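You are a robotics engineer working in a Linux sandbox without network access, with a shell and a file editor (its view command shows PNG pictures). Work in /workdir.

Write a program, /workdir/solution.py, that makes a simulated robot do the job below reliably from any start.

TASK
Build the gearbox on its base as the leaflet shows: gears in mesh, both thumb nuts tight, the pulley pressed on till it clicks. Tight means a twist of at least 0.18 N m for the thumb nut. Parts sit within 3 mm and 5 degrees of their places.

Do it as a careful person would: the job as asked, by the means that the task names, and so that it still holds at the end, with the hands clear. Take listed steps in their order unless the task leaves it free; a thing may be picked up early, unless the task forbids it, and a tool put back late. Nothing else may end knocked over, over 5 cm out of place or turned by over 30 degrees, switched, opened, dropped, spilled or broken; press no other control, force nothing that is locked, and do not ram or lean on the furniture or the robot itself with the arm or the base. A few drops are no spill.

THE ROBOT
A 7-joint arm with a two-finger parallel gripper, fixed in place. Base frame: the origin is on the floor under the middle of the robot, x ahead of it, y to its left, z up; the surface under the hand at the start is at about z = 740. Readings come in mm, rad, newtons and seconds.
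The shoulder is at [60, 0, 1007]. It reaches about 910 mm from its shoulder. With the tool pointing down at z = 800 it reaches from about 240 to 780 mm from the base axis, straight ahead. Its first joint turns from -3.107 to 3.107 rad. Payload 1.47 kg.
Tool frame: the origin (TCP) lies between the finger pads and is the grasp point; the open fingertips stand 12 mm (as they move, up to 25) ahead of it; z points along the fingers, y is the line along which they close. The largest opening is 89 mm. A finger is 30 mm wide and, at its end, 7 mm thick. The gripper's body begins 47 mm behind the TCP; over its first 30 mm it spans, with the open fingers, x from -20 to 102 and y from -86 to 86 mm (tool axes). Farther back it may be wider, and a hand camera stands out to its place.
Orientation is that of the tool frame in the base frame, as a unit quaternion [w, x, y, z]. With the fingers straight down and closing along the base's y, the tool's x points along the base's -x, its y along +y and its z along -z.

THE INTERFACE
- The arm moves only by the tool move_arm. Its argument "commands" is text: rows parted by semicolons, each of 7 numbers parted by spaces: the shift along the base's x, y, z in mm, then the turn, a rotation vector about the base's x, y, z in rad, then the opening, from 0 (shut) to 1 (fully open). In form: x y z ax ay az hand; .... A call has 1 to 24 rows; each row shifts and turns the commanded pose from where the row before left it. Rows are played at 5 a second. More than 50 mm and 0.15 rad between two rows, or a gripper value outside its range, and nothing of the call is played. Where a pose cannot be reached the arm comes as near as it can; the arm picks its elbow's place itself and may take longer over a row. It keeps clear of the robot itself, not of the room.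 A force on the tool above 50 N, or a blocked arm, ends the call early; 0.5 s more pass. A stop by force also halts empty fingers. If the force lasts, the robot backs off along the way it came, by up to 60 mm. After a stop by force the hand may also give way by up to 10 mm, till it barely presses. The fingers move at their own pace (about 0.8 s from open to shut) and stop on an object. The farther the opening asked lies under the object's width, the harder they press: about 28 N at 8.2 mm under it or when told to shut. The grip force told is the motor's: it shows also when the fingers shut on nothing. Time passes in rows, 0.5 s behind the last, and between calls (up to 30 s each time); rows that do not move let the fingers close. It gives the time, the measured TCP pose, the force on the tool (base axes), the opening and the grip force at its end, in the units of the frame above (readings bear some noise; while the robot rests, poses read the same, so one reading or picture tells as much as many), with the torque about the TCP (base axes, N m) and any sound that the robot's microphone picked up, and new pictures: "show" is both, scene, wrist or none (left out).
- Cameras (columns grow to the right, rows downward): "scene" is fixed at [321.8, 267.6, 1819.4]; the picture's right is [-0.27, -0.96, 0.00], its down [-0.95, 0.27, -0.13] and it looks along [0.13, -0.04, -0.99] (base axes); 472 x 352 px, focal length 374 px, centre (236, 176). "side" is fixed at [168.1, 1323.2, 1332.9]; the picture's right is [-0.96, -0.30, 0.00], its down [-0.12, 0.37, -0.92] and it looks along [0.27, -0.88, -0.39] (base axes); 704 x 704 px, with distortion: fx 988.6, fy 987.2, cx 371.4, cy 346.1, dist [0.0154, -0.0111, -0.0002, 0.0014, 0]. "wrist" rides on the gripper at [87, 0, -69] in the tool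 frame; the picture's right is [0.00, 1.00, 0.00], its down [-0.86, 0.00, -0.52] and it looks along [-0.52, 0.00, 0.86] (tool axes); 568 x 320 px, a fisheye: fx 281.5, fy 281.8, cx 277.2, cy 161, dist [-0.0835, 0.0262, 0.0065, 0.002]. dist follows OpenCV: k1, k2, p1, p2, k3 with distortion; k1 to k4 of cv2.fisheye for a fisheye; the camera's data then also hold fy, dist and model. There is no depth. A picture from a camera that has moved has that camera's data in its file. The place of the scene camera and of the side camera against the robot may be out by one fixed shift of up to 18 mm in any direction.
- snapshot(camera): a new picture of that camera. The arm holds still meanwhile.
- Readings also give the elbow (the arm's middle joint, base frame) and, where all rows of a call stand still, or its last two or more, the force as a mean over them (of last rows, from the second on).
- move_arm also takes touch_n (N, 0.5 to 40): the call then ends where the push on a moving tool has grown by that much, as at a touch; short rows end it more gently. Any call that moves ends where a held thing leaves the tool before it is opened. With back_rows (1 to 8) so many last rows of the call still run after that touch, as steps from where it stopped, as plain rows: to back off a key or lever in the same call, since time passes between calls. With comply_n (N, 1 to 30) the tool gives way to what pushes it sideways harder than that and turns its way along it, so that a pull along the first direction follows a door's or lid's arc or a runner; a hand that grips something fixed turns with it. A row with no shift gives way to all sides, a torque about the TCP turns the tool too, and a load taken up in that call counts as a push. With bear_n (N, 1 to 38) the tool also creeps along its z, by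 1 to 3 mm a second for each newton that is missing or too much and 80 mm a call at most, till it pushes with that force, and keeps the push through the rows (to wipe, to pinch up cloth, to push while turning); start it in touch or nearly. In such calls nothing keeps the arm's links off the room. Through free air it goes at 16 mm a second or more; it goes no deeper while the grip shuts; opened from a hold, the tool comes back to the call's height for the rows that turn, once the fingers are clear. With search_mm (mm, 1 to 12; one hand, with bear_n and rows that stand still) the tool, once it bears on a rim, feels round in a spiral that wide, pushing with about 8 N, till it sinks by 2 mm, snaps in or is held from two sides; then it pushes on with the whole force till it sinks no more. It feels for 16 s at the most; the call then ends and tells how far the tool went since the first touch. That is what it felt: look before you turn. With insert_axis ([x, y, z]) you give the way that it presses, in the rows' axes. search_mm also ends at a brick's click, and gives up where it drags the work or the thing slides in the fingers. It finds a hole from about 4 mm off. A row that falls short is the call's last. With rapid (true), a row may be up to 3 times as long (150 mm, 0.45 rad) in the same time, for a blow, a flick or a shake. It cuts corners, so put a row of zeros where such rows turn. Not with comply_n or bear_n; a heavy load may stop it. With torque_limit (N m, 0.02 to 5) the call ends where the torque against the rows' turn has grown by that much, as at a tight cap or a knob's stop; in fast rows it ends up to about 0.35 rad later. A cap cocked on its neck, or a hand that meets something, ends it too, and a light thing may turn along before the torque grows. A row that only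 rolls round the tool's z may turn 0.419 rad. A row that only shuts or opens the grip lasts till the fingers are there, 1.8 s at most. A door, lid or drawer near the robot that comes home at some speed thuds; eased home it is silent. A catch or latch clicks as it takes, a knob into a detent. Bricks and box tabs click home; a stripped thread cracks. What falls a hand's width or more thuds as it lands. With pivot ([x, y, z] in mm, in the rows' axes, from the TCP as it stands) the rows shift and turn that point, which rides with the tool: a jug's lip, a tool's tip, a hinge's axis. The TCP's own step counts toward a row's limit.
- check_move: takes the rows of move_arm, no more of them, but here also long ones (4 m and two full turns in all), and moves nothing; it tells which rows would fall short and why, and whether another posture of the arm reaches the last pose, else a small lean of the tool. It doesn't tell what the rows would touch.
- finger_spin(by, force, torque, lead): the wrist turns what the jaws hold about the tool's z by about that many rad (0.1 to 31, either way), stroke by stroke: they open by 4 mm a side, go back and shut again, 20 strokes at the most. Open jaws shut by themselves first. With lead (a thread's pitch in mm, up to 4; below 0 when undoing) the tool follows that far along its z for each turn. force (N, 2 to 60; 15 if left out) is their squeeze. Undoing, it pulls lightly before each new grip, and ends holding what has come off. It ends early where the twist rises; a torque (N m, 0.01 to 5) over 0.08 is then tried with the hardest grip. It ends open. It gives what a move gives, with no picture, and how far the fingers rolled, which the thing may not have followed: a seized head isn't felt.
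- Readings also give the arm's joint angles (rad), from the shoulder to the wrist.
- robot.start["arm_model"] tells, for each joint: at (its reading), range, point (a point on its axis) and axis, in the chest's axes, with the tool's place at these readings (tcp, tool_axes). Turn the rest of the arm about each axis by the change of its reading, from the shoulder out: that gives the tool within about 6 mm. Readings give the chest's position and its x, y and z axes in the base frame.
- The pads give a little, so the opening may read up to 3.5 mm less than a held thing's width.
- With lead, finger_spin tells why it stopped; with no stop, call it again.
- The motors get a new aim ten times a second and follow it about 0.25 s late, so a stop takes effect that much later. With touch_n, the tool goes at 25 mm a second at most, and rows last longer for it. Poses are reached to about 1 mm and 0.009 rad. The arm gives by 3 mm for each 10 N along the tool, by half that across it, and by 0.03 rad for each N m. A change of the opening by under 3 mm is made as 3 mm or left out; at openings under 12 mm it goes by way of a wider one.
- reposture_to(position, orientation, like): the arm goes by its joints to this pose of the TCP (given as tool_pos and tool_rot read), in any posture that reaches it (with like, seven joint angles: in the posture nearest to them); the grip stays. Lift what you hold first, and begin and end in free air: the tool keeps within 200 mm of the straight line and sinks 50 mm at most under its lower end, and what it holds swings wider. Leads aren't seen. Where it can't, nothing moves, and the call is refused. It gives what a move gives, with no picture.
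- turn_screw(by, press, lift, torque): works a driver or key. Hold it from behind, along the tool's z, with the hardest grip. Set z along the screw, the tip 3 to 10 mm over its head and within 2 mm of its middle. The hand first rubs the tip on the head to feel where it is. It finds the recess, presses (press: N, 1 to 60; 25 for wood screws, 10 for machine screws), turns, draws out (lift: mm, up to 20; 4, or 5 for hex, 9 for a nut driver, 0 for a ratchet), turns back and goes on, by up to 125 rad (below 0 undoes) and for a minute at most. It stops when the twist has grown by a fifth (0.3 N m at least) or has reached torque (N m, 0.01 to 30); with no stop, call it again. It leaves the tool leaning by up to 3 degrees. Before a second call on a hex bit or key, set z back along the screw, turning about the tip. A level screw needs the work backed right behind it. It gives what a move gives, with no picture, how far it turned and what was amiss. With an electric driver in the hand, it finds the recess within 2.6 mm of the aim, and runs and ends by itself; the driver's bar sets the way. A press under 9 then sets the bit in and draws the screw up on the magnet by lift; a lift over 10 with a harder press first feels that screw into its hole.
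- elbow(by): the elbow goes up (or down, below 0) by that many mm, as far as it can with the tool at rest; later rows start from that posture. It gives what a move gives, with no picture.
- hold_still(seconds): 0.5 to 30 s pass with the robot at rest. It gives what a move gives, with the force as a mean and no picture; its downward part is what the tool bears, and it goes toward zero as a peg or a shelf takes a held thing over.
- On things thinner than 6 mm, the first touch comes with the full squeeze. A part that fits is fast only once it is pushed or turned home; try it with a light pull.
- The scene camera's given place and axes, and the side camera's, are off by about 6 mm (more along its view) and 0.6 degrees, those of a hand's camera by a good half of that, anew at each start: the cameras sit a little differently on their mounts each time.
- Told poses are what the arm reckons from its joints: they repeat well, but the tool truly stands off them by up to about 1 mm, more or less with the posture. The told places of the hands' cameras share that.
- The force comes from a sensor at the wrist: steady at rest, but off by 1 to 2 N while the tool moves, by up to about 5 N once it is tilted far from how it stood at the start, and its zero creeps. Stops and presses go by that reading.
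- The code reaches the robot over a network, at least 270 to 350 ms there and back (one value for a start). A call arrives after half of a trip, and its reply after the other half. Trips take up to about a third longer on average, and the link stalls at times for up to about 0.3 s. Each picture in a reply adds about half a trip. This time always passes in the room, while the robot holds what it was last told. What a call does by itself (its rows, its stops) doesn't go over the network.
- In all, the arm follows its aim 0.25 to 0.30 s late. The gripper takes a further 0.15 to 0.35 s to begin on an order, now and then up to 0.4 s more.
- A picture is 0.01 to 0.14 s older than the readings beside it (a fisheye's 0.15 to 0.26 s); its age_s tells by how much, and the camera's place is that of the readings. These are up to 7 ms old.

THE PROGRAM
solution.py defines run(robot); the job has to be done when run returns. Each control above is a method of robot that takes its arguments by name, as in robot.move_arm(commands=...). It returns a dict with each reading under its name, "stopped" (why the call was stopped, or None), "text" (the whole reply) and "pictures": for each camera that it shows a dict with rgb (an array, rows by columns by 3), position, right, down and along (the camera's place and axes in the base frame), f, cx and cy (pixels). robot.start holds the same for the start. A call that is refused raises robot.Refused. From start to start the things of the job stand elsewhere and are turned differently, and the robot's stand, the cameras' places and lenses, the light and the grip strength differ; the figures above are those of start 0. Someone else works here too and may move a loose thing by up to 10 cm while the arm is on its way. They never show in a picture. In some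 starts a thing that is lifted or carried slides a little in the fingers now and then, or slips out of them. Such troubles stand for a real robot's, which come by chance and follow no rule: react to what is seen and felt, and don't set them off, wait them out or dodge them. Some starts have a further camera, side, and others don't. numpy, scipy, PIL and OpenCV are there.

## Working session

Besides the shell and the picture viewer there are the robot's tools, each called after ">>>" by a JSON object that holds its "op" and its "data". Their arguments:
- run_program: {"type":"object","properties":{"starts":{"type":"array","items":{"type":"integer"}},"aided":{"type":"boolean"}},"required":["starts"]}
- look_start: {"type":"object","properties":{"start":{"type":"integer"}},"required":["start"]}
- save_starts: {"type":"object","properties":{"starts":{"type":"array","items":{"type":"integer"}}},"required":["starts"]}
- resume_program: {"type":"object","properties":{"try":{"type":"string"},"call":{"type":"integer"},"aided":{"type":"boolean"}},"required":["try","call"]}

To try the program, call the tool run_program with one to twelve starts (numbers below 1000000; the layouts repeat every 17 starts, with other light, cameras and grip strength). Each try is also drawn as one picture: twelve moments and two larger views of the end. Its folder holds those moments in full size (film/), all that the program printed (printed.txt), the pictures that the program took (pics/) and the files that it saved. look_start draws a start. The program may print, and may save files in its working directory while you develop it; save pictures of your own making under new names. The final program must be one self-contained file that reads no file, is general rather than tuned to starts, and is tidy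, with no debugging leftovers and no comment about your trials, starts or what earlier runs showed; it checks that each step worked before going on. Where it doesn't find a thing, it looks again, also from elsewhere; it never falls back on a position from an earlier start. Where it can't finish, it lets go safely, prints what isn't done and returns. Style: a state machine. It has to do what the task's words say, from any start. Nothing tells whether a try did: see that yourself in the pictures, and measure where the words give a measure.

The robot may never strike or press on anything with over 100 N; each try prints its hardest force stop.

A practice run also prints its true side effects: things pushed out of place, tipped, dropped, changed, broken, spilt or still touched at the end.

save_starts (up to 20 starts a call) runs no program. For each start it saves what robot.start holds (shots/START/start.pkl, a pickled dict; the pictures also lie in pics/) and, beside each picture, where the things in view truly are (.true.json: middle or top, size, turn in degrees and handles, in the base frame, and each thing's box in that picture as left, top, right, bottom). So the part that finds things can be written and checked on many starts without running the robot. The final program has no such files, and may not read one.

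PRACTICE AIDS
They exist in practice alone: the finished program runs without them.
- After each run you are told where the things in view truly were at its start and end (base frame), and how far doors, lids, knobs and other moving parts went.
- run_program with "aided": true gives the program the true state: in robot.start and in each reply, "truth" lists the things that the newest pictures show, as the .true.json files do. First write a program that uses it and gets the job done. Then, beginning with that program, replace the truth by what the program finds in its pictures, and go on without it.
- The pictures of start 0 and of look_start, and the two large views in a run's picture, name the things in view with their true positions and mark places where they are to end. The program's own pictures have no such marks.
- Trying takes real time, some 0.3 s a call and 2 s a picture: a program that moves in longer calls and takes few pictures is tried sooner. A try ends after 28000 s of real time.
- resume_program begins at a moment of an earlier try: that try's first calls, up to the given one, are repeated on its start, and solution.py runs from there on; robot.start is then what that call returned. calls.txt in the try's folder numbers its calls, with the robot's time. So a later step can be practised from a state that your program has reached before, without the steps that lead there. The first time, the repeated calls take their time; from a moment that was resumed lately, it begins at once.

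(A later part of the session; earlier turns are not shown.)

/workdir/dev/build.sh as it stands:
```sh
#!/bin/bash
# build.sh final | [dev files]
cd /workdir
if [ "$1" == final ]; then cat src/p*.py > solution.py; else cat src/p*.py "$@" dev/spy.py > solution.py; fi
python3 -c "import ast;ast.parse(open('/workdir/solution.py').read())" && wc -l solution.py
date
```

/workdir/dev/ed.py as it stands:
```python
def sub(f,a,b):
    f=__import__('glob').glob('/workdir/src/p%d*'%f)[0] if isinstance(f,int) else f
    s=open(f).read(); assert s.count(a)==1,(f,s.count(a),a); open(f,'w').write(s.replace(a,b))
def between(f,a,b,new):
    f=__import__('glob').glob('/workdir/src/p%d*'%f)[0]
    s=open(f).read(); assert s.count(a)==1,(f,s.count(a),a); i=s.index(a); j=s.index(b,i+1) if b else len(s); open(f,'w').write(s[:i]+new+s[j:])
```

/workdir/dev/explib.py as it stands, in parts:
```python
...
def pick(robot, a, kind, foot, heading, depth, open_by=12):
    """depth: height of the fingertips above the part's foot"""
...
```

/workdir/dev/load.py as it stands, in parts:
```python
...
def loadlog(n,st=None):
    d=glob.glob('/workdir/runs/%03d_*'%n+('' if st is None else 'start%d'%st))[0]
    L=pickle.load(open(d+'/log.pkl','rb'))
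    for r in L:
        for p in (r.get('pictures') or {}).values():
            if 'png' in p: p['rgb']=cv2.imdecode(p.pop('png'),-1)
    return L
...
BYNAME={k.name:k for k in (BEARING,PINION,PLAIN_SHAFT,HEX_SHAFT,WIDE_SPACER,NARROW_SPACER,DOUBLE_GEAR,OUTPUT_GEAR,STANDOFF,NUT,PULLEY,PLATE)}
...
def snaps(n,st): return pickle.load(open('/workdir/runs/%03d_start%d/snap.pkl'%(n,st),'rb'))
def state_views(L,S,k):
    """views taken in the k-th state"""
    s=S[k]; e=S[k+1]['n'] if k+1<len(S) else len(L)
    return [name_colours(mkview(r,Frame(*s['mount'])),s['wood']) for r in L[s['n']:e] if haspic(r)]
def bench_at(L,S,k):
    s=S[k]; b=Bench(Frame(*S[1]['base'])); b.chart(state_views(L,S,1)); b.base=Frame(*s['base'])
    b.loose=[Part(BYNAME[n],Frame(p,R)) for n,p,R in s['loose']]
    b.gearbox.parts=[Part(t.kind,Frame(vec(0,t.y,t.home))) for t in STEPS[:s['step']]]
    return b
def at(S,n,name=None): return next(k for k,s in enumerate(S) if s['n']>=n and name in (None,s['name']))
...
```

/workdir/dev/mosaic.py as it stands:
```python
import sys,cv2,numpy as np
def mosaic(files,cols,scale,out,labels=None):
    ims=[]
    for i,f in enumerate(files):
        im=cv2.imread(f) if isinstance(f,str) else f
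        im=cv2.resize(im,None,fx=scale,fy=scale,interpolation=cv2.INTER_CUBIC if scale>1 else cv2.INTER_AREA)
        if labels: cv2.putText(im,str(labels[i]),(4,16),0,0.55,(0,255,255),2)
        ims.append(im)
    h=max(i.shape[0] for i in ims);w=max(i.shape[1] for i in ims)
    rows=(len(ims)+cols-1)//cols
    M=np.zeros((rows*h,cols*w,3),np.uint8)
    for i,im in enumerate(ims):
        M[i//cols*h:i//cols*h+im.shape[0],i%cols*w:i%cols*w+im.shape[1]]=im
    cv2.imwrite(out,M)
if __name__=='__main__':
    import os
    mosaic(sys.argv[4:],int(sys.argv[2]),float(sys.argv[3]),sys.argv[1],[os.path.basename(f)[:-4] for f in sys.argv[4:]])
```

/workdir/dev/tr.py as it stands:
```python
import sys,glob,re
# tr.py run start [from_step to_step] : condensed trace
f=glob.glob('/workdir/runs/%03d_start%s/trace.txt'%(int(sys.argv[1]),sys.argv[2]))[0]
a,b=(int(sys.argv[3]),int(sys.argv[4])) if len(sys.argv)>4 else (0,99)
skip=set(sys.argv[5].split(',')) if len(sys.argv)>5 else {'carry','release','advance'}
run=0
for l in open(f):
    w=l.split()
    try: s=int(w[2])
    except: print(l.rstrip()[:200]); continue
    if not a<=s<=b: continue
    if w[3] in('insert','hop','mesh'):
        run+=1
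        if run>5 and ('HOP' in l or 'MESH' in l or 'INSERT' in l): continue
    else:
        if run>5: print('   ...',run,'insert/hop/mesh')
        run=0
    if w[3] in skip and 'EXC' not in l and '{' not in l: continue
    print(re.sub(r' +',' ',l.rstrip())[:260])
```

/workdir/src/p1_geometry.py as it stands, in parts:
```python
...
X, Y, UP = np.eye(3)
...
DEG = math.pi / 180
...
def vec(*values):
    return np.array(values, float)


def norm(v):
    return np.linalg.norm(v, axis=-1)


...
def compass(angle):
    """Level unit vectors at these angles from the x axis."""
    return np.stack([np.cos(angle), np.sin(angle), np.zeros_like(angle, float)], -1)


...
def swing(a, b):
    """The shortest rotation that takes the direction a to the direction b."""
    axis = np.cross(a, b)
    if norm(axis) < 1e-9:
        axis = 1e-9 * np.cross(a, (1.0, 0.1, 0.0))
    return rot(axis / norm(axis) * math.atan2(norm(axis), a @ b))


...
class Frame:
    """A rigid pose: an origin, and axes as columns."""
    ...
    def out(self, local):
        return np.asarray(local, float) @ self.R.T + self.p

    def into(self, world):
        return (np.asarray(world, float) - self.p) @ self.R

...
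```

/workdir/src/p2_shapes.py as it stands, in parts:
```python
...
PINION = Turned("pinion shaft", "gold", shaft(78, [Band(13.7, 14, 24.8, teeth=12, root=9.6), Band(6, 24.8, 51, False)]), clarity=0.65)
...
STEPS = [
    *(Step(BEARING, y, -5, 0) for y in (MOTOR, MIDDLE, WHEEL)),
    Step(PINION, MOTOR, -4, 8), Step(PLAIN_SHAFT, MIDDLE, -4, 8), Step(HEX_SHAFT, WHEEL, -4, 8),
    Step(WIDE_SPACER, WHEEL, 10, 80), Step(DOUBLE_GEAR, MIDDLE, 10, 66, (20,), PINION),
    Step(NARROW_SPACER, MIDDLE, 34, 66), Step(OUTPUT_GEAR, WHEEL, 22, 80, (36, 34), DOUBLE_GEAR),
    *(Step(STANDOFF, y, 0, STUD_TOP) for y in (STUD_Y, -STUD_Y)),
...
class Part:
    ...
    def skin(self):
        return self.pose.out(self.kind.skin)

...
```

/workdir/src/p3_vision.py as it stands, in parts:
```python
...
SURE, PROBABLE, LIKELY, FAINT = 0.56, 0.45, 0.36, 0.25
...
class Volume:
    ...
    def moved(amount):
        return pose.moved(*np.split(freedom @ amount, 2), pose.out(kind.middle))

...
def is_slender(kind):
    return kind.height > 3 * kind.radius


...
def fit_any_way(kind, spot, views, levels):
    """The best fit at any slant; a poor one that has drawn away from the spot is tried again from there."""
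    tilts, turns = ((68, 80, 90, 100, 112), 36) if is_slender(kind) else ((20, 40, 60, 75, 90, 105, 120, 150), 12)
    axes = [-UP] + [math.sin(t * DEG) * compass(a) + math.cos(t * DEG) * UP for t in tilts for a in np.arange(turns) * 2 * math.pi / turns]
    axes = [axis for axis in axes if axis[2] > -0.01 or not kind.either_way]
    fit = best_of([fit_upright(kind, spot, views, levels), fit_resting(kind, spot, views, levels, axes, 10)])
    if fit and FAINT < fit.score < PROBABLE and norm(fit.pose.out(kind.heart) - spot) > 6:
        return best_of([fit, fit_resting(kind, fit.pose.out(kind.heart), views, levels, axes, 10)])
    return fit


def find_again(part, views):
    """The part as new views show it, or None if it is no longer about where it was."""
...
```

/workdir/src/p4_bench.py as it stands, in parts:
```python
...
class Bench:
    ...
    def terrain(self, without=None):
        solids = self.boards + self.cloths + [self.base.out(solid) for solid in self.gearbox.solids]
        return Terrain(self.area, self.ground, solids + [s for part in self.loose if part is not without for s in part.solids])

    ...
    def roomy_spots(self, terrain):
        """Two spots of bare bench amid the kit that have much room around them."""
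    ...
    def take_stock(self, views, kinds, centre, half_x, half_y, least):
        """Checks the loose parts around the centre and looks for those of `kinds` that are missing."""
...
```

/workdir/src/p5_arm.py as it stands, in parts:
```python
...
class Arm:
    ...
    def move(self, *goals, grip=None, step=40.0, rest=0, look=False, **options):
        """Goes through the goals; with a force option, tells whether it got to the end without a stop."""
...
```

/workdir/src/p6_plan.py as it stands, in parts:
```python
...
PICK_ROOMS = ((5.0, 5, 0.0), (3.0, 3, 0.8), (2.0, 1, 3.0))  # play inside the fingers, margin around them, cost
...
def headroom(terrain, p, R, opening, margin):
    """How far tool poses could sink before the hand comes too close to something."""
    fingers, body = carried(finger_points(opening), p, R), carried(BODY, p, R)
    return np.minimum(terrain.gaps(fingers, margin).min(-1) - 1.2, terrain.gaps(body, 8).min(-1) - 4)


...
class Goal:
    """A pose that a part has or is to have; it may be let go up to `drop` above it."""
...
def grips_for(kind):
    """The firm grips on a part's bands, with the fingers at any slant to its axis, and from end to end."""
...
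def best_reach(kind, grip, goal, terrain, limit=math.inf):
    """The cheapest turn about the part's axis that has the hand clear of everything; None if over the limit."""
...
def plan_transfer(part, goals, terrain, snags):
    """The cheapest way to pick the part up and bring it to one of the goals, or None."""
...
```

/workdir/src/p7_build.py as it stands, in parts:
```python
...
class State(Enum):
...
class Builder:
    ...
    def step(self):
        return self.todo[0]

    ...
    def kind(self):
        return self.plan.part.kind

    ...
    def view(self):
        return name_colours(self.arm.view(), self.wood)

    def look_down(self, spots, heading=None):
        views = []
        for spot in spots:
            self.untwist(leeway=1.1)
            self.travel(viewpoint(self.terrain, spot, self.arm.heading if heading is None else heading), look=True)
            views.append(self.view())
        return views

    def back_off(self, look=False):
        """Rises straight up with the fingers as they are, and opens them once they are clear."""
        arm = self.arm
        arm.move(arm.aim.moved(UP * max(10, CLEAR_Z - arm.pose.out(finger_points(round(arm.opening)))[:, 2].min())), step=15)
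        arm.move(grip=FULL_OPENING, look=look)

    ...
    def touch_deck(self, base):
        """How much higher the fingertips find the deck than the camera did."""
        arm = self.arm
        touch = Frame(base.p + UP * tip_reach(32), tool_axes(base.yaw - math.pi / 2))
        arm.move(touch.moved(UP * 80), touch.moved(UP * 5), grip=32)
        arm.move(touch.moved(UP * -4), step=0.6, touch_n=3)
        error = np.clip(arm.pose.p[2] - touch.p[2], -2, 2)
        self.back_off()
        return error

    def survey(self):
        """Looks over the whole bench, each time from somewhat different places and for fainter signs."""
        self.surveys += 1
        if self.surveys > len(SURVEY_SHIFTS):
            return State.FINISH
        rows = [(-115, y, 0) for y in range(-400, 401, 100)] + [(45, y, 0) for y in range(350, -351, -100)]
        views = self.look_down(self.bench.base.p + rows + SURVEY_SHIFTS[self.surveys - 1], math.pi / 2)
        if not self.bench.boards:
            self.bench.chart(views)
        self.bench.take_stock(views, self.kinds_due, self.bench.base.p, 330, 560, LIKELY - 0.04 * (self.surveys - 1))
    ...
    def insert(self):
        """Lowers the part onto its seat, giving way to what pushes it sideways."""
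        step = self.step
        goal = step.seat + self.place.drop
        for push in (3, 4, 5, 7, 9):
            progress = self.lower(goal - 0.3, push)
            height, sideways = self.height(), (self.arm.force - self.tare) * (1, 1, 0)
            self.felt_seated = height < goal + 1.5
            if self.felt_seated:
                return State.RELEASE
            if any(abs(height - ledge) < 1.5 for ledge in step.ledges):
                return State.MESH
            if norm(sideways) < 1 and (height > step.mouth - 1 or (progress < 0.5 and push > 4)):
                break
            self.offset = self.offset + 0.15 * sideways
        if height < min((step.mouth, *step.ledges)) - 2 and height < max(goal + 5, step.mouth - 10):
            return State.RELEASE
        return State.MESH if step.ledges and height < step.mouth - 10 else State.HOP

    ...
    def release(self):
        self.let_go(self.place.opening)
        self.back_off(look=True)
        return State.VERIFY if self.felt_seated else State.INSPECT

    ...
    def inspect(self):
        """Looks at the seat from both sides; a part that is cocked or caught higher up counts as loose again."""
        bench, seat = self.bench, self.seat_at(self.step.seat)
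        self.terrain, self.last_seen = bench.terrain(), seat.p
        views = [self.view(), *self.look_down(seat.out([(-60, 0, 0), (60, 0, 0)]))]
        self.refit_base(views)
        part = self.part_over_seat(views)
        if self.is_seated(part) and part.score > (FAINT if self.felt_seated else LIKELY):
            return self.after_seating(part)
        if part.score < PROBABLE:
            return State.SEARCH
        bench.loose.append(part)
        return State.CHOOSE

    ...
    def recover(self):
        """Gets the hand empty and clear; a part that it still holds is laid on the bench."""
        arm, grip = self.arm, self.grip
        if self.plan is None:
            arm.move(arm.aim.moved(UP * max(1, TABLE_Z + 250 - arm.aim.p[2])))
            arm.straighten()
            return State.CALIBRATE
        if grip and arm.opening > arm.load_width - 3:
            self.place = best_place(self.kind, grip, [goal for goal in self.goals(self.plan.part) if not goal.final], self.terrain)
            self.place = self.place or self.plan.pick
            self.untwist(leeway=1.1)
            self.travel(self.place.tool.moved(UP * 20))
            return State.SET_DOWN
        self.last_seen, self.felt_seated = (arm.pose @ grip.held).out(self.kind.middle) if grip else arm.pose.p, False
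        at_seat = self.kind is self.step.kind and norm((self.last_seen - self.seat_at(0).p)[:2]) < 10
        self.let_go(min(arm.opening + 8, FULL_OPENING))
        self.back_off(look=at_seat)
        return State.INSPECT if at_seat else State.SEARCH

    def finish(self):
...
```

View /workdir/view/a.png

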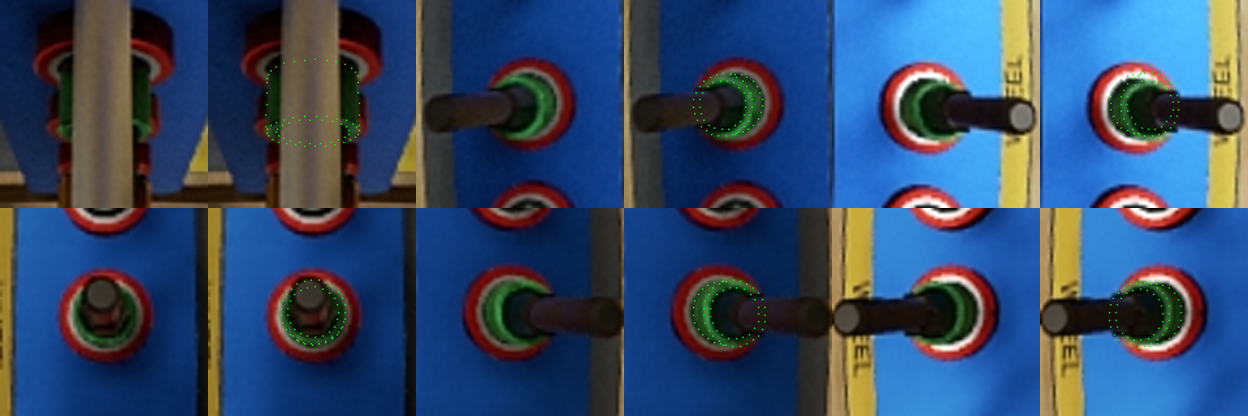

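```bash
cd /workdir; cat dev/spy.py; cat > dev/e.py <<'E'
from ed import *
sub(7,'"""Looks at the seat from both sides;','"""Looks at the seat from three sides;')
sub(7,'views = [self.view(), *self.look_down(seat.out([(-60, 0, 0), (60, 0, 0)]))]','views = self.look_down(seat.out(70 * compass(vec(60, 180, 300) * DEG)))')
sub(7,'''        self.back_off(look=True)
        return State.VERIFY if self.felt_seated''','''        self.back_off(look=self.felt_seated)
        return State.VERIFY if self.felt_seated''')
sub(7,'''        self.last_seen, self.felt_seated = (arm.pose @ grip.held).out(self.kind.middle) if grip else arm.pose.p, False
''','''        self.last_seen, self.felt_seated = (arm.pose @ grip.held).out(self.kind.middle) if grip else arm.pose.p, False
        if grip:
            self.lower_if_caught()
''')
sub(7,'''        self.back_off(look=at_seat)
        return State.INSPECT if at_seat else State.SEARCH
''','''        self.back_off()
        return State.INSPECT if at_seat else State.SEARCH

    def lower_if_caught(self):
        """A part that has slipped may still hang in the fingers by a thinner section; it is lowered till it touches."""
        arm = self.arm
        arm.load_width = None
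        arm.move(grip=0)
        if arm.opening > 4:
            room = headroom(self.terrain, arm.aim.p, arm.aim.R, round(arm.opening) + 8, 2)
            arm.move(arm.aim.moved(UP * -max(room, 0)), step=4, touch_n=4)
''')
sub(3,'''    tilts, turns = ((68, 80, 90, 100, 112), 36) if is_slender(kind) else ((20, 40, 60, 75, 90, 105, 120, 150), 12)
    axes = [-UP] + [math.sin(t * DEG) * compass(a) + math.cos(t * DEG) * UP for t in tilts for a in np.arange(turns) * 2 * math.pi / turns]
''','''    tilts = vec(14, 27, 40, 54, 68, 80, 90, 100, 112) if is_slender(kind) else vec(20, 40, 60, 75, 90, 105, 120, 150)
    axes = [-UP] + [math.sin(tilt) * compass(turn) + math.cos(tilt) * UP for tilt in tilts * DEG
                    for turn in np.linspace(0, 2 * math.pi, max(12, round(36 * math.sin(tilt) * is_slender(kind))), endpoint=False)]
''')
E
cd dev; python3 e.py; cat > t6.py <<'E'
from load import *
L=loadlog(26,165);S=snaps(26,165)
k=at(S,80,'search');V=state_views(L,S,k);B=bench_at(L,S,k);c=B.base.out((0,38.8,0))
B.take_stock(V,[s.kind for s in STEPS[3:]],c,150,150,PROBABLE)
for p in B.loose:
    if p.kind is PINION: print('search',B.base.into(p.pose.p),p.pose.tilt/DEG,p.score)
k=at(S,104,'measure');V=state_views(L,S,k);B=bench_at(L,S,k)
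p=[p for p in B.loose if p.kind is PINION][0];p=find_again(p,V);print('again',B.base.into(p.pose.p),p.pose.tilt/DEG,p.score)
print({k:v for k,v in L[40].items() if k not in('text','truth','pictures')}.keys())
E
python3 t6.py
```

```text
LOG = []


class Spy:
    def __init__(self, robot):
        self._r, self.start, self.Refused = robot, robot.start, robot.Refused
        self.tag = ""

    def __getattr__(self, name):
        def call(**kw):
            r = getattr(self._r, name)(**kw)
            LOG.append(dict(r, call=name, kw=kw, tag=self.tag))
            return r
        return call


_run = main if "main" in globals() else run


def run(robot):
    import pickle
    try:
        _run(Spy(robot))
    finally:
        for r in LOG:
            for p in (r.get("pictures") or {}).values():
                p["png"] = cv2.imencode(".png", np.asarray(p.pop("rgb")))[1]
        pickle.dump(LOG, open("log.pkl", "wb"))
search [ 0.58 69.21  1.38] 28.085707155195315 0.5812570753354083
again [ 0.6  69.63  1.79] 28.58676139436327 0.5775019176174828
dict_keys(['stopped', 'time', 'tool_pos', 'tool_rot', 'contact_force', 'torque', 'opening', 'finger_force', 'joint angles', 'elbow', "joints allow a turn about the tool's z of", 'chest position', 'chest axes', 'stopped in row 14', 'call', 'kw', 'tag'])
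```

```bash
cd /workdir; cat runs/02[456]*/trace.txt | awk '$4=="insert"' | grep -o "stops [0-9]" | sort | uniq -c; for d in runs/02[456]*; do echo -n "$(basename $d): "; awk '$4=="insert" && $5=="->RELEAS"' $d/trace.txt | grep -o "stops [0-9]" | awk '{printf $2}'; echo -n "  hops "; grep -c " hop " $d/trace.txt; done; python3 dev/tr.py 26 161 0 1 | grep "align\|insert" | cut -c1-190; python3 dev/tr.py 26 161 18 18 | grep "align\|insert" | cut -c1-190;  python3 dev/tr.py 26 169 12 12 | grep "align\|insert" | cut -c1-190; grep -h " align " runs/02[456]*/trace.txt | grep true | sed 's/.*true *\[//; s/\].*//' | awk '{if($1*$1<9&&$2*$2<9){n++;x+=$1;y+=$2;xx+=$1*$1;yy+=$2*$2; if($2*$2>1.4)b++}} END{print n,x/n,y/n,sqrt(xx/n),sqrt(yy/n),b}'
```

```text
    235 stops 0
    133 stops 1
     20 stops 2
     12 stops 3
      5 stops 4
      2 stops 5
024_start107: 1010110000012000110  hops 0
024_start130: 0010001000221000110  hops 0
024_start141: 3000000000100000000  hops 1
024_start155: 1110100000111000110  hops 0
025_start103: 0100000000000000111  hops 0
025_start106: 0020000000001000111  hops 0
025_start111: 1000001000000001110  hops 0
025_start115: 0010000000001010111  hops 0
025_start125: 000110  hops 0
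025_start133: 0000102000001000111  hops 0
025_start151: 2220100010000010111  hops 0
025_start152: 323011  hops 0
026_start160: 0101000000001000112  hops 1
026_start161: 1200010000000100114  hops 10
026_start163: 1430110000002001111  hops 0
026_start165: 10102001200001002112  hops 0
026_start169: 0020000000004010110  hops 3
026_start170: 0010000000000000111  hops 0
026_start173: 1020000000000000102  hops 0
026_start176: 2300000000000010113  hops 3
 151 #40 0 align ->INSERT dheld [0. 0. 0.] dbase [-0.1 -0.4 0. ]/0.71 turn 0.0 [0. 0.1 1.2]0/0.45 [ 0. -0.1 2.7]0/0.23 |true [-0.1 0.4 -1.3] T0
 151 #40 0 insert ->HOP h -0.7/-5.0 F[ 0. 0.3 -0.1] off[0. 0. 0.] turn 0.0 stops 1
 154 #41 0 insert ->HOP h 1.8/-5.0 F[-0.1 0.3 0.4] off[ 0. -1.7 0. ] turn 0.0 stops 1
 157 #42 0 insert ->HOP h 0.2/-5.0 F[ 0.4 -0.4 0.2] off[0. 1.7 0. ] turn 0.0 stops 1
 163 #44 0 insert ->RELEAS h -3.5/-5.0 F[-0.6 1.2 0.3] off[ 1.5 -0.9 0. ] turn 0.0 stops 1
   ... 9 insert/hop/mesh
 261 #76 1 align ->INSERT dheld [0. 0. 0.] dbase [ 0.5 -0.5 0. ]/0.79 turn 0.0 [ 0. 0.1 -0.1]0/0.75 [0. 0.1 2.3]0/0.36 |true [ 0. 0.3 -0.1] T0
 261 #76 1 insert ->HOP h -1.5/-5.0 F[-0.2 -0.2 0.2] off[-0.1 -0.1 0. ] turn 0.0 stops 3
 269 #79 1 insert ->HOP h -1.5/-5.0 F[-5.1 3.1 7.9] off[-0.9 -0.5 0. ] turn 0.0 stops 4
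 282 #84 1 insert ->HOP h -1.8/-5.0 F[-0.7 -1.9 6.6] off[-0.5 0.8 0. ] turn 0.0 stops 3
 296 #89 1 insert ->RELEAS h -3.5/-5.0 F[-1.2 0. 4.1] off[-0.6 -1.1 0. ] turn 0.0 stops 2
   ... 7 insert/hop/mesh
 1630 #396 18 align ->INSERT dheld [0. 0. 0.] dbase [-0.5 -0.4 0. ]/0.79 turn 0.0 [ 0.3 0.1 -1.2]0/0.56 [-0.2 0.4 0.7]0/0.41
 1630 #396 18 insert ->HOP h 80.1/64.2 F[0. 0.3 1.2] off[0. 0. 0.] turn 0.0 stops 1
 1634 #397 18 insert ->HOP h 80.2/64.2 F[-0.3 0.2 1.1] off[-0.3 -1.7 0. ] turn 0.0 stops 1
 1637 #398 18 insert ->HOP h 71.7/64.2 F[-0.2 0. 1.1] off[1. 1.7 0. ] turn 0.0 stops 5
 1649 #403 18 insert ->RELEAS h 68.1/64.2 F[1.2 1.7 4.9] off[0.7 0.6 0. ] turn 0.0 stops 4
   ... 7 insert/hop/mesh
 738 #219 12 align ->INSERT dheld [0. 0. 0.] dbase [-0.1 -0.1 0. ]/0.73 turn -0.4 [-0. -0.4 -0. ]-0/0.65 [-0. -0.4 0.1]-0/0.64 |true [-0.2 0.1 -0.3] T1
 738 #219 12 insert ->HOP h 54.8/48.0 F[-0.8 -0.1 2.1] off[-0.2 0.1 0. ] turn -0.4 stops 3
 747 #222 12 insert ->HOP h 54.9/48.0 F[-0.1 -3.1 1.7] off[ 0.5 -0.2 0. ] turn -0.4 stops 5
 756 #227 12 insert ->HOP h 55.1/48.0 F[-0.5 0.8 1.6] off[-0. -1.2 0. ] turn -0.4 stops 4
 763 #231 12 insert ->RELEAS h 49.1/48.0 F[-4. -2.1 4.9] off[0.4 0.2 0. ] turn -0.4 stops 4
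   ... 7 insert/hop/mesh
300 -0.0393333 0.222333 0.343511 0.539722 11
```

```bash
cd /workdir; cat > dev/e.py <<'E'
from ed import *
sub(7,'if norm(sideways) < 1 and (height > step.mouth - 1 or (progress < 0.5 and push > 4)):','if norm(sideways) < 1 and progress < 0.5 and (height > step.mouth - 1 or push > 4):')
E
cd dev; python3 e.py; cd ..; cat dev/drops.py; cp -r src bak/src_f; dev/build.sh dev/trace.py dev/drops.py
```

```text
import random as _random
_carry, _dropped, _rng = Builder.carry, set(), _random.Random()
DROP_SHARE, DROP_STEPS = 0.6, range(19)


def _drop_carry(b):
    n = len(STEPS) - len(b.todo)
    if not _dropped:
        _rng.seed(repr(b.bench.base.p))
    if n not in _dropped and n in DROP_STEPS and (_rng.random() < DROP_SHARE or n in (3, 4, 5)):
        def move_arm(commands, **kw):
            del b.robot.move_arm
            rows = [r.split() for r in commands.split(";")]
            rows += [["0"] * 7] * 2
            k = _rng.randrange(0, len(rows) - 2)
            for r in rows[k:]:
                r[6] = f"{(b.arm.opening + 3.5) / 88.8:.3f}"
            b.robot.move_arm(commands="; ".join(" ".join(r) for r in rows[:min(24, k + 3)]))
            return dict(b.robot.move_arm(commands="0 0 0 0 0 0 0"), stopped="INJECTED: the held thing left the tool")
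        b.robot.move_arm = move_arm
    _dropped.add(n)
    return _carry(b)


Builder.carry = _drop_carry
Builder.spin = lambda b: State.ADVANCE
2170 solution.py
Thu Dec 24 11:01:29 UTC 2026
```

>>> {"op": "run_program", "data": {"starts": [174,185,186,177], "aided": true}}

```text
start 174: the program ran to its end; ended at 658 s after 204 calls; force stops 0; side effects: none; picture: runs/027_start174/film.png
truly, at the start (base frame, mm): flange bearing middle [482.0, 550.0, 746.0], turned 29.0 degrees; flange bearing middle [539.0, 537.0, 746.0], turned -43.0 degrees; flange bearing middle [652.0, 550.0, 746.0], turned -106.0 degrees; flange bearing middle [518.0, 420.0, 757.0], turned -90.0 degrees; flange bearing middle [456.0, 434.0, 757.0], turned -33.0 degrees; flange bearing middle [581.0, 354.0, 757.0], turned -134.0 degrees; pinion shaft middle [642.0, 480.0, 791.0], turned -90.0 degrees; plain shaft middle [642.0, 420.0, 787.0], turned -90.0 degrees; hex shaft middle [642.0, 360.0, 794.0], turned -90.0 degrees; double gear middle [480.0, -32.0, 763.0], turned -90.0 degrees; wide spacer middle [629.0, -204.0, 746.0], turned -40.0 degrees; output gear middle [466.0, -210.0, 752.0], turned 26.0 degrees; narrow spacer middle [642.0, -104.0, 757.0], turned -90.0 degrees; long standoff middle [642.0, -8.0, 775.0], turned -90.0 degrees; long standoff middle [456.0, 51.0, 747.0], turned 1.0 degrees; bearing plate middle [570.0, -80.0, 764.0], turned -90.0 degrees
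truly, at the end (base frame, mm): flange bearing middle [488.0, 534.0, 746.0], turned 33.0 degrees; flange bearing middle [539.0, 537.0, 746.0], turned -43.0 degrees; flange bearing middle [652.0, 550.0, 746.0], turned -106.0 degrees; flange bearing middle [585.0, 209.0, 764.0], turned -87.0 degrees; flange bearing middle [585.0, 170.0, 764.0], turned -37.0 degrees; flange bearing middle [585.0, 132.0, 764.0], turned -140.0 degrees; pinion shaft middle [585.0, 209.0, 797.0], turned -80.0 degrees; plain shaft middle [754.0, 190.0, 746.0], turned 30.0 degrees; hex shaft middle [642.0, 360.0, 794.0], turned -90.0 degrees; double gear middle [480.0, -32.0, 763.0], turned -90.0 degrees; wide spacer middle [629.0, -204.0, 746.0], turned -40.0 degrees; output gear middle [466.0, -210.0, 752.0], turned 26.0 degrees; narrow spacer middle [642.0, -104.0, 757.0], turned -90.0 degrees; long standoff middle [642.0, -8.0, 775.0], turned -90.0 degrees; long standoff middle [456.0, 51.0, 747.0], turned 1.0 degrees; bearing plate middle [570.0, -80.0, 764.0], turned -90.0 degrees
Not done: plain shaft not fitted, hex shaft not fitted, wide spacer not fitted, double gear not fitted, narrow spacer not fitted, output gear not fitted, long standoff not fitted, long standoff not fitted, bearing plate not fitted, flange bearing not fitted, flange bearing not fitted, flange bearing not fitted, thumb nut not fitted, thumb nut not fitted, pulley not fitted

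start 185: the program ran to its end; ended at 929 s after 278 calls; force stops 0; side effects: none; picture: runs/027_start185/film.png
truly, at the start (base frame, mm): flange bearing middle [407.0, 350.0, 757.0], turned -7.0 degrees; flange bearing middle [425.0, 241.0, 757.0], turned -93.0 degrees; flange bearing middle [463.0, 338.0, 757.0], turned 96.0 degrees; flange bearing middle [420.0, 454.0, 746.0], turned -32.0 degrees; flange bearing middle [518.0, 242.0, 757.0], turned 60.0 degrees; flange bearing middle [468.0, 260.0, 757.0], turned -90.0 degrees; pinion shaft middle [484.0, 429.0, 779.0], turned 133.0 degrees; plain shaft middle [592.0, 320.0, 787.0], turned -90.0 degrees; hex shaft middle [592.0, 260.0, 794.0], turned -90.0 degrees; double gear middle [437.0, -120.0, 763.0], turned -85.0 degrees; wide spacer middle [397.0, -239.0, 757.0], turned 130.0 degrees; output gear middle [645.0, -289.0, 752.0], turned 151.0 degrees; narrow spacer middle [604.0, -179.0, 757.0], turned -85.0 degrees; long standoff middle [596.0, -83.0, 775.0], turned -85.0 degrees; long standoff middle [600.0, -131.0, 775.0], turned -85.0 degrees; bearing plate middle [530.0, -160.0, 764.0], turned -85.0 degrees
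truly, at the end (base frame, mm): flange bearing middle [407.0, 350.0, 757.0], turned -7.0 degrees; flange bearing middle [425.0, 241.0, 757.0], turned -93.0 degrees; flange bearing middle [535.0, 70.0, 764.0], turned 95.0 degrees; flange bearing middle [535.0, 109.0, 764.0], turned -57.0 degrees; flange bearing middle [535.0, 32.0, 764.0], turned 60.0 degrees; flange bearing middle [468.0, 260.0, 757.0], turned -90.0 degrees; pinion shaft middle [414.0, 70.0, 751.0], turned 82.0 degrees; plain shaft middle [592.0, 320.0, 787.0], turned -90.0 degrees; hex shaft middle [592.0, 260.0, 794.0], turned -90.0 degrees; double gear middle [437.0, -120.0, 763.0], turned -85.0 degrees; wide spacer middle [397.0, -239.0, 757.0], turned 130.0 degrees; output gear middle [645.0, -289.0, 752.0], turned 151.0 degrees; narrow spacer middle [604.0, -179.0, 757.0], turned -85.0 degrees; long standoff middle [596.0, -83.0, 775.0], turned -85.0 degrees; long standoff middle [600.0, -131.0, 775.0], turned -85.0 degrees; bearing plate middle [530.0, -160.0, 764.0], turned -85.0 degrees
Not done: pinion shaft not fitted, plain shaft not fitted, hex shaft not fitted, wide spacer not fitted, double gear not fitted, narrow spacer not fitted, output gear not fitted, long standoff not fitted, long standoff not fitted, bearing plate not fitted, flange bearing not fitted, flange bearing not fitted, flange bearing not fitted, thumb nut not fitted, thumb nut not fitted, pulley not fitted

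start 186: the program ran to its end; ended at 1301 s after 366 calls; force stops 0; side effects: none; picture: runs/027_start186/film.png
truly, at the start (base frame, mm): flange bearing middle [500.0, 228.0, 757.0], turned 149.0 degrees; flange bearing middle [418.0, 280.0, 757.0], turned -90.0 degrees; flange bearing middle [366.0, 254.0, 757.0], turned -7.0 degrees; flange bearing middle [414.0, 203.0, 757.0], turned -173.0 degrees; flange bearing middle [360.0, 160.0, 757.0], turned -90.0 degrees; flange bearing middle [460.0, 289.0, 757.0], turned -88.0 degrees; pinion shaft middle [463.0, 331.0, 779.0], turned 1.0 degrees; plain shaft middle [542.0, 220.0, 787.0], turned -90.0 degrees; hex shaft middle [542.0, 160.0, 794.0], turned -90.0 degrees; double gear middle [369.0, -246.0, 763.0], turned -47.0 degrees; wide spacer middle [584.0, -340.0, 749.0], turned -89.0 degrees; output gear middle [466.0, -436.0, 752.0], turned -146.0 degrees; narrow spacer middle [543.0, -224.0, 757.0], turned -39.0 degrees; long standoff middle [524.0, -188.0, 775.0], turned 150.0 degrees; long standoff middle [542.0, -256.0, 775.0], turned -90.0 degrees; bearing plate middle [470.0, -280.0, 764.0], turned -90.0 degrees
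truly, at the end (base frame, mm): flange bearing middle [500.0, 228.0, 757.0], turned 149.0 degrees; flange bearing middle [485.0, 9.0, 764.0], turned -34.0 degrees; flange bearing middle [366.0, 254.0, 757.0], turned -7.0 degrees; flange bearing middle [485.0, -68.0, 764.0], turned -171.0 degrees; flange bearing middle [360.0, 160.0, 757.0], turned -90.0 degrees; flange bearing middle [485.0, -30.0, 764.0], turned -87.0 degrees; pinion shaft middle [485.0, 9.0, 797.0], turned 4.0 degrees; plain shaft middle [485.0, -30.0, 793.0], turned 172.0 degrees; hex shaft middle [365.0, 30.0, 747.0], turned 130.0 degrees; double gear middle [369.0, -246.0, 763.0], turned -47.0 degrees; wide spacer middle [584.0, -340.0, 749.0], turned -89.0 degrees; output gear middle [466.0, -436.0, 752.0], turned -146.0 degrees; narrow spacer middle [543.0, -224.0, 757.0], turned -39.0 degrees; long standoff middle [524.0, -188.0, 775.0], turned 150.0 degrees; long standoff middle [542.0, -256.0, 775.0], turned -90.0 degrees; bearing plate middle [470.0, -280.0, 764.0], turned -90.0 degrees
Not done: hex shaft not fitted, wide spacer not fitted, double gear not fitted, narrow spacer not fitted, output gear not fitted, long standoff not fitted, long standoff not fitted, bearing plate not fitted, flange bearing not fitted, flange bearing not fitted, flange bearing not fitted, thumb nut not fitted, thumb nut not fitted, pulley not fitted

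start 177: the program ran to its end; ended at 1161 s after 351 calls; force stops 0; side effects: none; picture: runs/027_start177/film.png
truly, at the start (base frame, mm): flange bearing middle [518.0, 348.0, 746.0], turned -72.0 degrees; flange bearing middle [586.0, 346.0, 746.0], turned -94.0 degrees; flange bearing middle [546.0, 227.0, 757.0], turned -116.0 degrees; flange bearing middle [634.0, 344.0, 746.0], turned 59.0 degrees; flange bearing middle [602.0, 225.0, 757.0], turned -19.0 degrees; flange bearing middle [515.0, 292.0, 757.0], turned -126.0 degrees; pinion shaft middle [701.0, 121.0, 790.0], turned 75.0 degrees; plain shaft middle [692.0, 220.0, 787.0], turned -90.0 degrees; hex shaft middle [692.0, 160.0, 794.0], turned -90.0 degrees; double gear middle [506.0, -226.0, 763.0], turned -68.0 degrees; wide spacer middle [587.0, -417.0, 746.0], turned -157.0 degrees; output gear middle [704.0, -416.0, 752.0], turned -65.0 degrees; narrow spacer middle [671.0, -309.0, 757.0], turned 20.0 degrees; long standoff middle [703.0, -215.0, 775.0], turned -173.0 degrees; long standoff middle [692.0, -256.0, 775.0], turned -90.0 degrees; bearing plate middle [620.0, -280.0, 764.0], turned -90.0 degrees
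truly, at the end (base frame, mm): flange bearing middle [635.0, 9.0, 764.0], turned -67.0 degrees; flange bearing middle [586.0, 346.0, 746.0], turned -94.0 degrees; flange bearing middle [635.0, -30.0, 764.0], turned 40.0 degrees; flange bearing middle [634.0, 344.0, 746.0], turned 59.0 degrees; flange bearing middle [602.0, 225.0, 757.0], turned -19.0 degrees; flange bearing middle [635.0, -68.0, 764.0], turned -127.0 degrees; pinion shaft middle [635.0, 9.0, 797.0], turned 77.0 degrees; plain shaft middle [516.0, -29.0, 746.0], turned 89.0 degrees; hex shaft middle [692.0, 160.0, 794.0], turned -90.0 degrees; double gear middle [506.0, -226.0, 763.0], turned -68.0 degrees; wide spacer middle [587.0, -417.0, 746.0], turned -157.0 degrees; output gear middle [704.0, -416.0, 752.0], turned -65.0 degrees; narrow spacer middle [671.0, -309.0, 757.0], turned 20.0 degrees; long standoff middle [703.0, -215.0, 775.0], turned -173.0 degrees; long standoff middle [692.0, -256.0, 775.0], turned -90.0 degrees; bearing plate middle [620.0, -280.0, 764.0], turned -90.0 degrees
Not done: plain shaft not fitted, hex shaft not fitted, wide spacer not fitted, double gear not fitted, narrow spacer not fitted, output gear not fitted, long standoff not fitted, long standoff not fitted, bearing plate not fitted, flange bearing not fitted, flange bearing not fitted, flange bearing not fitted, thumb nut not fitted, thumb nut not fitted, pulley not fitted
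```

```bash
cd /workdir; for a in "185 3" "186 5" "177 4" "174 4"; do set -- $a; echo == $1; python3 dev/tr.py 27 $1 $2 $2 release,advance,choose,grasp,approach,set_down | cut -c1-170 | head -16; done; python3 dev/tr.py 27 186 3 4 release,advance,choose,grasp,approach,set_down | cut -c1-170
```

```text
== 185
 228 #71 3 measure ->APPROA pinion shaft [-50.9 358.7 16.6] T0 s0.86 c0.4 w12 sl0 h90 t0 o22.0 True |true [0.1 0.1 0. ] T0
 247 #77 3 carry EXC Dropped() INJECTED: the held thing left the tool [-0.1 0.1 -0.2] 0.0
 251 #79 3 recover ->SEARCH last [-19.1 154.9 57.8]
 257 #83 3 search ->CHOOSE missing [] pinion sh:0.54T102 cpu7
 284 #90 3 measure ->APPROA pinion shaft [-22.9 144.6 -2.4] T104 s0.58 c12.5 w12 sl105 h118 t2 o22.0 False |true [-1.2 1.5 -2. ] T113 cpu8
 312 #97 3 carry ->SET_DO
 334 #104 3 measure ->APPROA pinion shaft [-121.1 -2. -12.3] T96 s0.65 c12.5 w12 sl105 h-2 t9 o22.0 False |true [ 1.2 -0.4 0.8] T100 cpu11
 366 #111 3 carry ->SET_DO
 386 #118 3 measure ->APPROA pinion shaft [-120.9 0.2 -12.3] T96 s0.71 c12.5 w12 sl105 h0 t9 o22.0 False |true [ 1. -0.5 0.8] T100 cpu9
 415 #125 3 carry ->SET_DO
 435 #132 3 measure ->APPROA pinion shaft [-120.6 -0.1 -12. ] T97 s0.68 c12.5 w12 sl105 h0 t8 o22.0 False |true [ 0.8 -0.4 0.6] T100 cpu9
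 464 #139 3 carry ->SET_DO
 484 #146 3 measure ->APPROA pinion shaft [-120.5 0.4 -12. ] T97 s0.70 c12.5 w12 sl105 h0 t8 o22.0 False |true [ 0.7 -0.9 0.6] T100 cpu12
 516 #153 3 carry ->SET_DO
 541 #162 3 measure ->APPROA pinion shaft [-121.2 0.7 -13.2] T96 s0.65 c12.5 w12 sl105 h0 t9 o22.0 False |true [ 0.3 -0. 1.8] T100 cpu8
 570 #169 3 carry ->SET_DO
== 186
 480 #151 5 measure ->APPROA hex shaft [ 56.8 190.3 30.8] T0 s0.67 c0.4 w8 sl0 h90 t0 o18.0 True |true [ 0.4 -0.1 1. ] T0
 500 #157 5 carry EXC Dropped() INJECTED: the held thing left the tool [-0.4 0.3 -0.1] 0.0
 505 #159 5 recover ->SEARCH last [ 13.9 18.4 130.8]
 512 #163 5 search ->CHOOSE missing [] wide spac:0.70T90 hex shaft:0.78T98 cpu24
 559 #170 5 measure ->APPROA hex shaft [ 76.3 75.4 -11.7] T98 s0.55 c15.1 w11.0 sl105 h182 t21 o21.0 False |true [-0.5 -0.1 -0.5] T98 cpu12
 604 #179 5 carry ->SET_DO
 630 #187 5 measure ->APPROA hex shaft [-119.8 59.8 -15.3] T94 s0.61 c13.4 w11.0 sl105 h45 t12 o21.0 False |true [0.1 0.1 0. ] T94 cpu11
 660 #194 5 carry ->SET_DO
 680 #201 5 measure ->APPROA hex shaft [-119.7 60. -15.1] T94 s0.64 c13.4 w11.0 sl105 h46 t12 o21.0 False |true [-0.2 -0.1 -0.2] T94 cpu9
 709 #208 5 carry ->SET_DO
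 728 #215 5 measure ->APPROA hex shaft [-119.8 59.8 -15.3] T95 s0.60 c14.1 w11.0 sl105 h91 t13 o21.0 False |true [0. 0.2 0.1] T94 cpu10
 767 #224 5 carry ->SET_DO
 787 #231 5 measure ->APPROA hex shaft [-119.9 59.4 -15.1] T94 s0.63 c13.4 w11.0 sl105 h45 t12 o21.0 False |true [ 0.3 -0.5 -0.1] T94 cpu9
 815 #238 5 carry ->SET_DO
 833 #245 5 measure ->APPROA hex shaft [-120. 60.4 -15.6] T94 s0.62 c13.9 w11.0 sl105 h45 t12 o21.0 False |true [ 0.4 -0.5 0.3] T94 cpu9
 861 #252 5 carry ->SET_DO
== 177
 443 #142 4 measure ->APPROA plain shaft [ 56.3 249.7 25.1] T0 s0.72 c0.4 w8 sl0 h90 t0 o18.0 True |true [ 0.9 -1.3 1. ] T0
 461 #148 4 carry EXC Dropped() INJECTED: the held thing left the tool [-0.2 -0.3 0.9] 0.0
 466 #150 4 recover ->SEARCH last [ 37.4 166.7 124.1]
 471 #154 4 search ->CHOOSE missing [] plain sha:0.87T97 cpu9
 503 #161 4 measure ->APPROA plain shaft [ 12.7 155.8 -6.1] T97 s0.85 c13.4 w8 sl90 h80 t8 o14.0 False |true [ 0.7 -1. 1.2] T96 cpu10
 531 #168 4 carry ->SET_DO
 554 #175 4 measure ->APPROA plain shaft [-121.1 -59.9 -15.9] T94 s0.95 c14.2 w8 sl105 h45 t11 o18.0 False |true [ 1.9 -1.2 1. ] T93 cpu12
 584 #182 4 carry ->SET_DO
 605 #189 4 measure ->APPROA plain shaft [-119.2 -0.2 -16.8] T93 s0.90 c14.7 w8 sl90 h0 t4 o18.0 False |true [ 0.9 -1.1 1.9] T93 cpu7
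 635 #196 4 carry ->SET_DO
 655 #203 4 measure ->APPROA plain shaft [-119.2 -60.1 -15.3] T95 s0.87 c14.4 w8 sl90 h0 t6 o18.0 False |true [ 0.6 -1.4 0.4] T93 cpu8
 681 #210 4 carry ->SET_DO
 706 #219 4 measure ->APPROA plain shaft [-120. -0.2 -15.2] T94 s0.93 c14.0 w8 sl90 h45 t6 o18.0 False |true [ 0.9 -0.6 0.3] T93 cpu8
 731 #226 4 carry ->SET_DO
 752 #233 4 measure ->APPROA plain shaft [-120.6 -61.4 -15.7] T93 s0.88 c14.4 w8 sl90 h-0 t5 o18.0 False |true [ 1.4 -0.5 0.8] T93 cpu7
 772 #237 4 grasp EXC Dropped() stopped in row 2: the held thing left the tool; the commanded pose is now the measured one [ 0.2 -0.2 1. ] 0.0
== 174
 406 #131 4 measure ->APPROA plain shaft [ 57.1 249.9 24. ] T0 s0.59 c0.8 w8 sl10 h60 t10 o18.0 True |true [ 0.5 -0.2 1. ] T0
 423 #137 4 carry EXC Dropped() INJECTED: the held thing left the tool [-0.5 -0.3 0.2] 0.0
 429 #139 4 recover ->INSPEC last [-0.4 0.1 77.8]
 434 #143 4 inspect ->SEARCH z -1.1 s0.58 views 3 cpu4
 442 #146 4 search ->CHOOSE missing [] hex shaft:0.52 long stan:0.85T90 plain sha:0.53T92 cpu40
 460 #151 4 survey ->CHOOSE missing [] hex shaft:0.52 long stan:0.85T90 plain sha:0.53T92 cpu5
 539 #168 4 survey ->CHOOSE missing [] hex shaft:0.52 long stan:0.85T90 plain sha:0.53T92 cpu4
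 595 #185 4 survey ->CHOOSE missing [] hex shaft:0.52 long stan:0.85T90 plain sha:0.53T92 cpu4
 649 #202 4 survey ->FINISH missing [] hex shaft:0.52 long stan:0.85T90 plain sha:0.53T92
 649 #202 4 finish ->END
END 204 calls [] 15 left
 315 #100 3 measure ->APPROA pinion shaft [-22.1 361. 16.8] T0 s0.72 c0.4 w8 sl0 h90 t0 o18.0 True |true [0.1 0.3 0. ] T0
 338 #106 3 carry EXC Dropped() INJECTED: the held thing left the tool [-0.2 0.1 0.4] 0.0
 345 #108 3 recover ->INSPEC last [ 0.1 38.9 59.4]
 351 #112 3 inspect ->ADVANC z 1.1 s0.80 views 3 |true [ 0. 0.7 -0.2] T0 cpu6
 360 #115 4 measure ->APPROA plain shaft [ 56.7 249.8 23.8] T0 s0.62 c0.4 w8 sl0 h90 t0 o18.0 True |true [0.5 0.3 1. ] T0
 384 #121 4 carry EXC Dropped() INJECTED: the held thing left the tool [-0.5 0. -0.3] 0.0
 388 #123 4 recover ->SEARCH last [ 12.6 55.4 124.2]
 394 #127 4 search ->CHOOSE missing [] wide spac:0.70T90 plain sha:0.62T81 cpu6
 421 #134 4 measure ->APPROA plain shaft [ -2. 133.7 -11.2] T79 s0.89 c8.9 w8 sl30 h-40 t50 o18.0 True |true [ 1. 0.7 -0. ] T80 cpu8
 453 #142 4 carry ->ALIGN
 460 #144 4 align ->INSERT dheld [0. 0. 0.] dbase [-0.2 0.1 0. ]/0.62 turn 0.0 [-0.1 -0.1 0.6]0/0.25 [-0.1 0.2 0.7]0/0.22 |true [ 0.7 -0.8 0.2] T2
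 460 #144 4 insert ->RELEAS h 0.5/0.5 F[0.1 3. 0.9] off[0. 0.1 0. ] turn 0.0 stops 1
 473 #149 4 verify ->ADVANC z -0.2 s0.57 views 0 |true [ 0.1 0.3 -0.2] T0
END 366 calls [] 14 left
```

```bash
cd /workdir; cat > dev/lie0.py <<'E'
from load import *
from multiprocessing import Pool
def job(a):
    n,st,call,kn,T=a;kind=BYNAME[kn]
    L=loadlog(n,st);S=snaps(n,st);k=at(S,call,'choose');B=bench_at(L,S,k);del L
    B.loose=[p for p in B.loose if p.kind is not kind];t=B.terrain();step=STEPS[S[k]['step']]
    drop=max(0.5,min((step.mouth,*step.ledges))-step.seat-4.5)
    seats=[Goal(B.base@Frame(vec(0,step.y,step.seat)),25*DEG,drop=drop,final=True)]
    o=f'{kn} base {B.base.p}\n'
    for spot in B.roomy_spots(t):
        o+=f' {spot-B.base.p}';t0=time.time()
        for d in range(0,360,45):   # direction the foot points to
            R=swing(UP,-math.sin(T*DEG)*compass(d*DEG)+math.cos(T*DEG)*UP)
            pose=Frame(spot-(R@kind.middle)*(1,1,0)-UP*(kind.skin@R[2]).min(),R)
            p=plan_transfer(Part(kind,pose),seats,t,[])
            o+=f' {d}:'+(f'c{p.cost:.1f}/w{p.grip.width:.0f}/t{180-p.pick.tool.tilt/DEG:.0f}+{180-p.place.tool.tilt/DEG:.0f}' if p else '-')
        o+=f' {time.time()-t0:.0f}s\n'
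    return o
if __name__=='__main__':
    for r in Pool(2).imap(job,[(27,185,104,'pinion shaft',100),(27,186,187,'hex shaft',94),(27,177,175,'plain shaft',93)]): print(r,end='')
E
cd dev; export OMP_NUM_THREADS=1 OPENBLAS_NUM_THREADS=1; python3 lie0.py
```

```text
pinion shaft base [534.92  70.42 762.45]
 [-120.      0.    -22.45] 0:- 45:- 90:c12.6/w27/t58+45 135:- 180:- 225:- 270:c12.7/w27/t58+45 315:c11.2/w27/t57+45 26s
 [-120.     60.    -22.45] 0:- 45:- 90:c10.0/w27/t56+45 135:c10.8/w27/t57+45 180:- 225:- 270:c12.7/w27/t58+45 315:c10.8/w27/t57+45 22s
hex shaft base [484.68 -29.93 762.25]
 [-120.      0.    -22.25] 0:- 45:- 90:- 135:- 180:- 225:- 270:- 315:- 46s
 [-120.     60.    -22.25] 0:- 45:- 90:- 135:- 180:- 225:- 270:- 315:- 46s
plain shaft base [634.26 -28.94 760.95]
 [-120.      0.    -20.95] 0:- 45:- 90:- 135:- 180:- 225:- 270:- 315:- 46s
 [-120.    -60.    -20.95] 0:- 45:- 90:- 135:- 180:- 225:- 270:- 315:- 43s
```

```bash
cd /workdir; cat > dev/lie1.py <<'E'
from load import *
for n,st,call,kn,T in [(27,186,187,'hex shaft',94),(27,177,175,'plain shaft',93)]:
    kind=BYNAME[kn]
    L=loadlog(n,st);S=snaps(n,st);k=at(S,call,'choose');B=bench_at(L,S,k);del L
    B.loose=[p for p in B.loose if p.kind is not kind];t=B.terrain();step=STEPS[S[k]['step']]
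    seat=Goal(B.base@Frame(vec(0,step.y,step.seat)),25*DEG,drop=7.5,final=True)
    spot=B.roomy_spots(t)[0];d=270
    R=swing(UP,-math.sin(T*DEG)*compass(d*DEG)+math.cos(T*DEG)*UP)
    pose=Frame(spot-(R@kind.middle)*(1,1,0)-UP*(kind.skin@R[2]).min(),R)
    start=Goal(pose,35*DEG,PICK_ROOMS);C=Counter()
    for g in grips_for(kind):
        sl=round(math.atan2(g.held.R[0,2],-g.held.R[2,2])/DEG)
        if abs(sl) in(30,45,60,75):
            a=best_reach(kind,g,start,t);b=best_reach(kind,g,seat,t)
            C[sl,'n']+=1;C[sl,'pick']+=bool(a);C[sl,'place']+=bool(b);C[sl,'both']+=bool(a and b)
    print(kn,len(grips_for(kind)),sorted(C.items()))
E
cd dev; export OMP_NUM_THREADS=1 OPENBLAS_NUM_THREADS=1; python3 lie1.py
```

```text
hex shaft 2656 [((-75, 'both'), 0), ((-75, 'n'), 96), ((-75, 'pick'), 0), ((-75, 'place'), 0), ((-60, 'both'), 0), ((-60, 'n'), 122), ((-60, 'pick'), 0), ((-60, 'place'), 94), ((-45, 'both'), 0), ((-45, 'n'), 179), ((-45, 'pick'), 0), ((-45, 'place'), 178), ((-30, 'both'), 0), ((-30, 'n'), 185), ((-30, 'pick'), 0), ((-30, 'place'), 185), ((30, 'both'), 0), ((30, 'n'), 185), ((30, 'pick'), 0), ((30, 'place'), 185), ((45, 'both'), 0), ((45, 'n'), 172), ((45, 'pick'), 0), ((45, 'place'), 151), ((60, 'both'), 0), ((60, 'n'), 121), ((60, 'pick'), 1), ((60, 'place'), 0), ((75, 'both'), 0), ((75, 'n'), 96), ((75, 'pick'), 0), ((75, 'place'), 0)]
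plain shaft 2818 [((-75, 'both'), 0), ((-75, 'n'), 118), ((-75, 'pick'), 0), ((-75, 'place'), 0), ((-60, 'both'), 0), ((-60, 'n'), 114), ((-60, 'pick'), 0), ((-60, 'place'), 57), ((-45, 'both'), 0), ((-45, 'n'), 138), ((-45, 'pick'), 0), ((-45, 'place'), 124), ((-30, 'both'), 0), ((-30, 'n'), 166), ((-30, 'pick'), 0), ((-30, 'place'), 166), ((30, 'both'), 0), ((30, 'n'), 166), ((30, 'pick'), 0), ((30, 'place'), 166), ((45, 'both'), 0), ((45, 'n'), 138), ((45, 'pick'), 0), ((45, 'place'), 124), ((60, 'both'), 0), ((60, 'n'), 114), ((60, 'pick'), 0), ((60, 'place'), 57), ((75, 'both'), 0), ((75, 'n'), 118), ((75, 'pick'), 0), ((75, 'place'), 0)]
```

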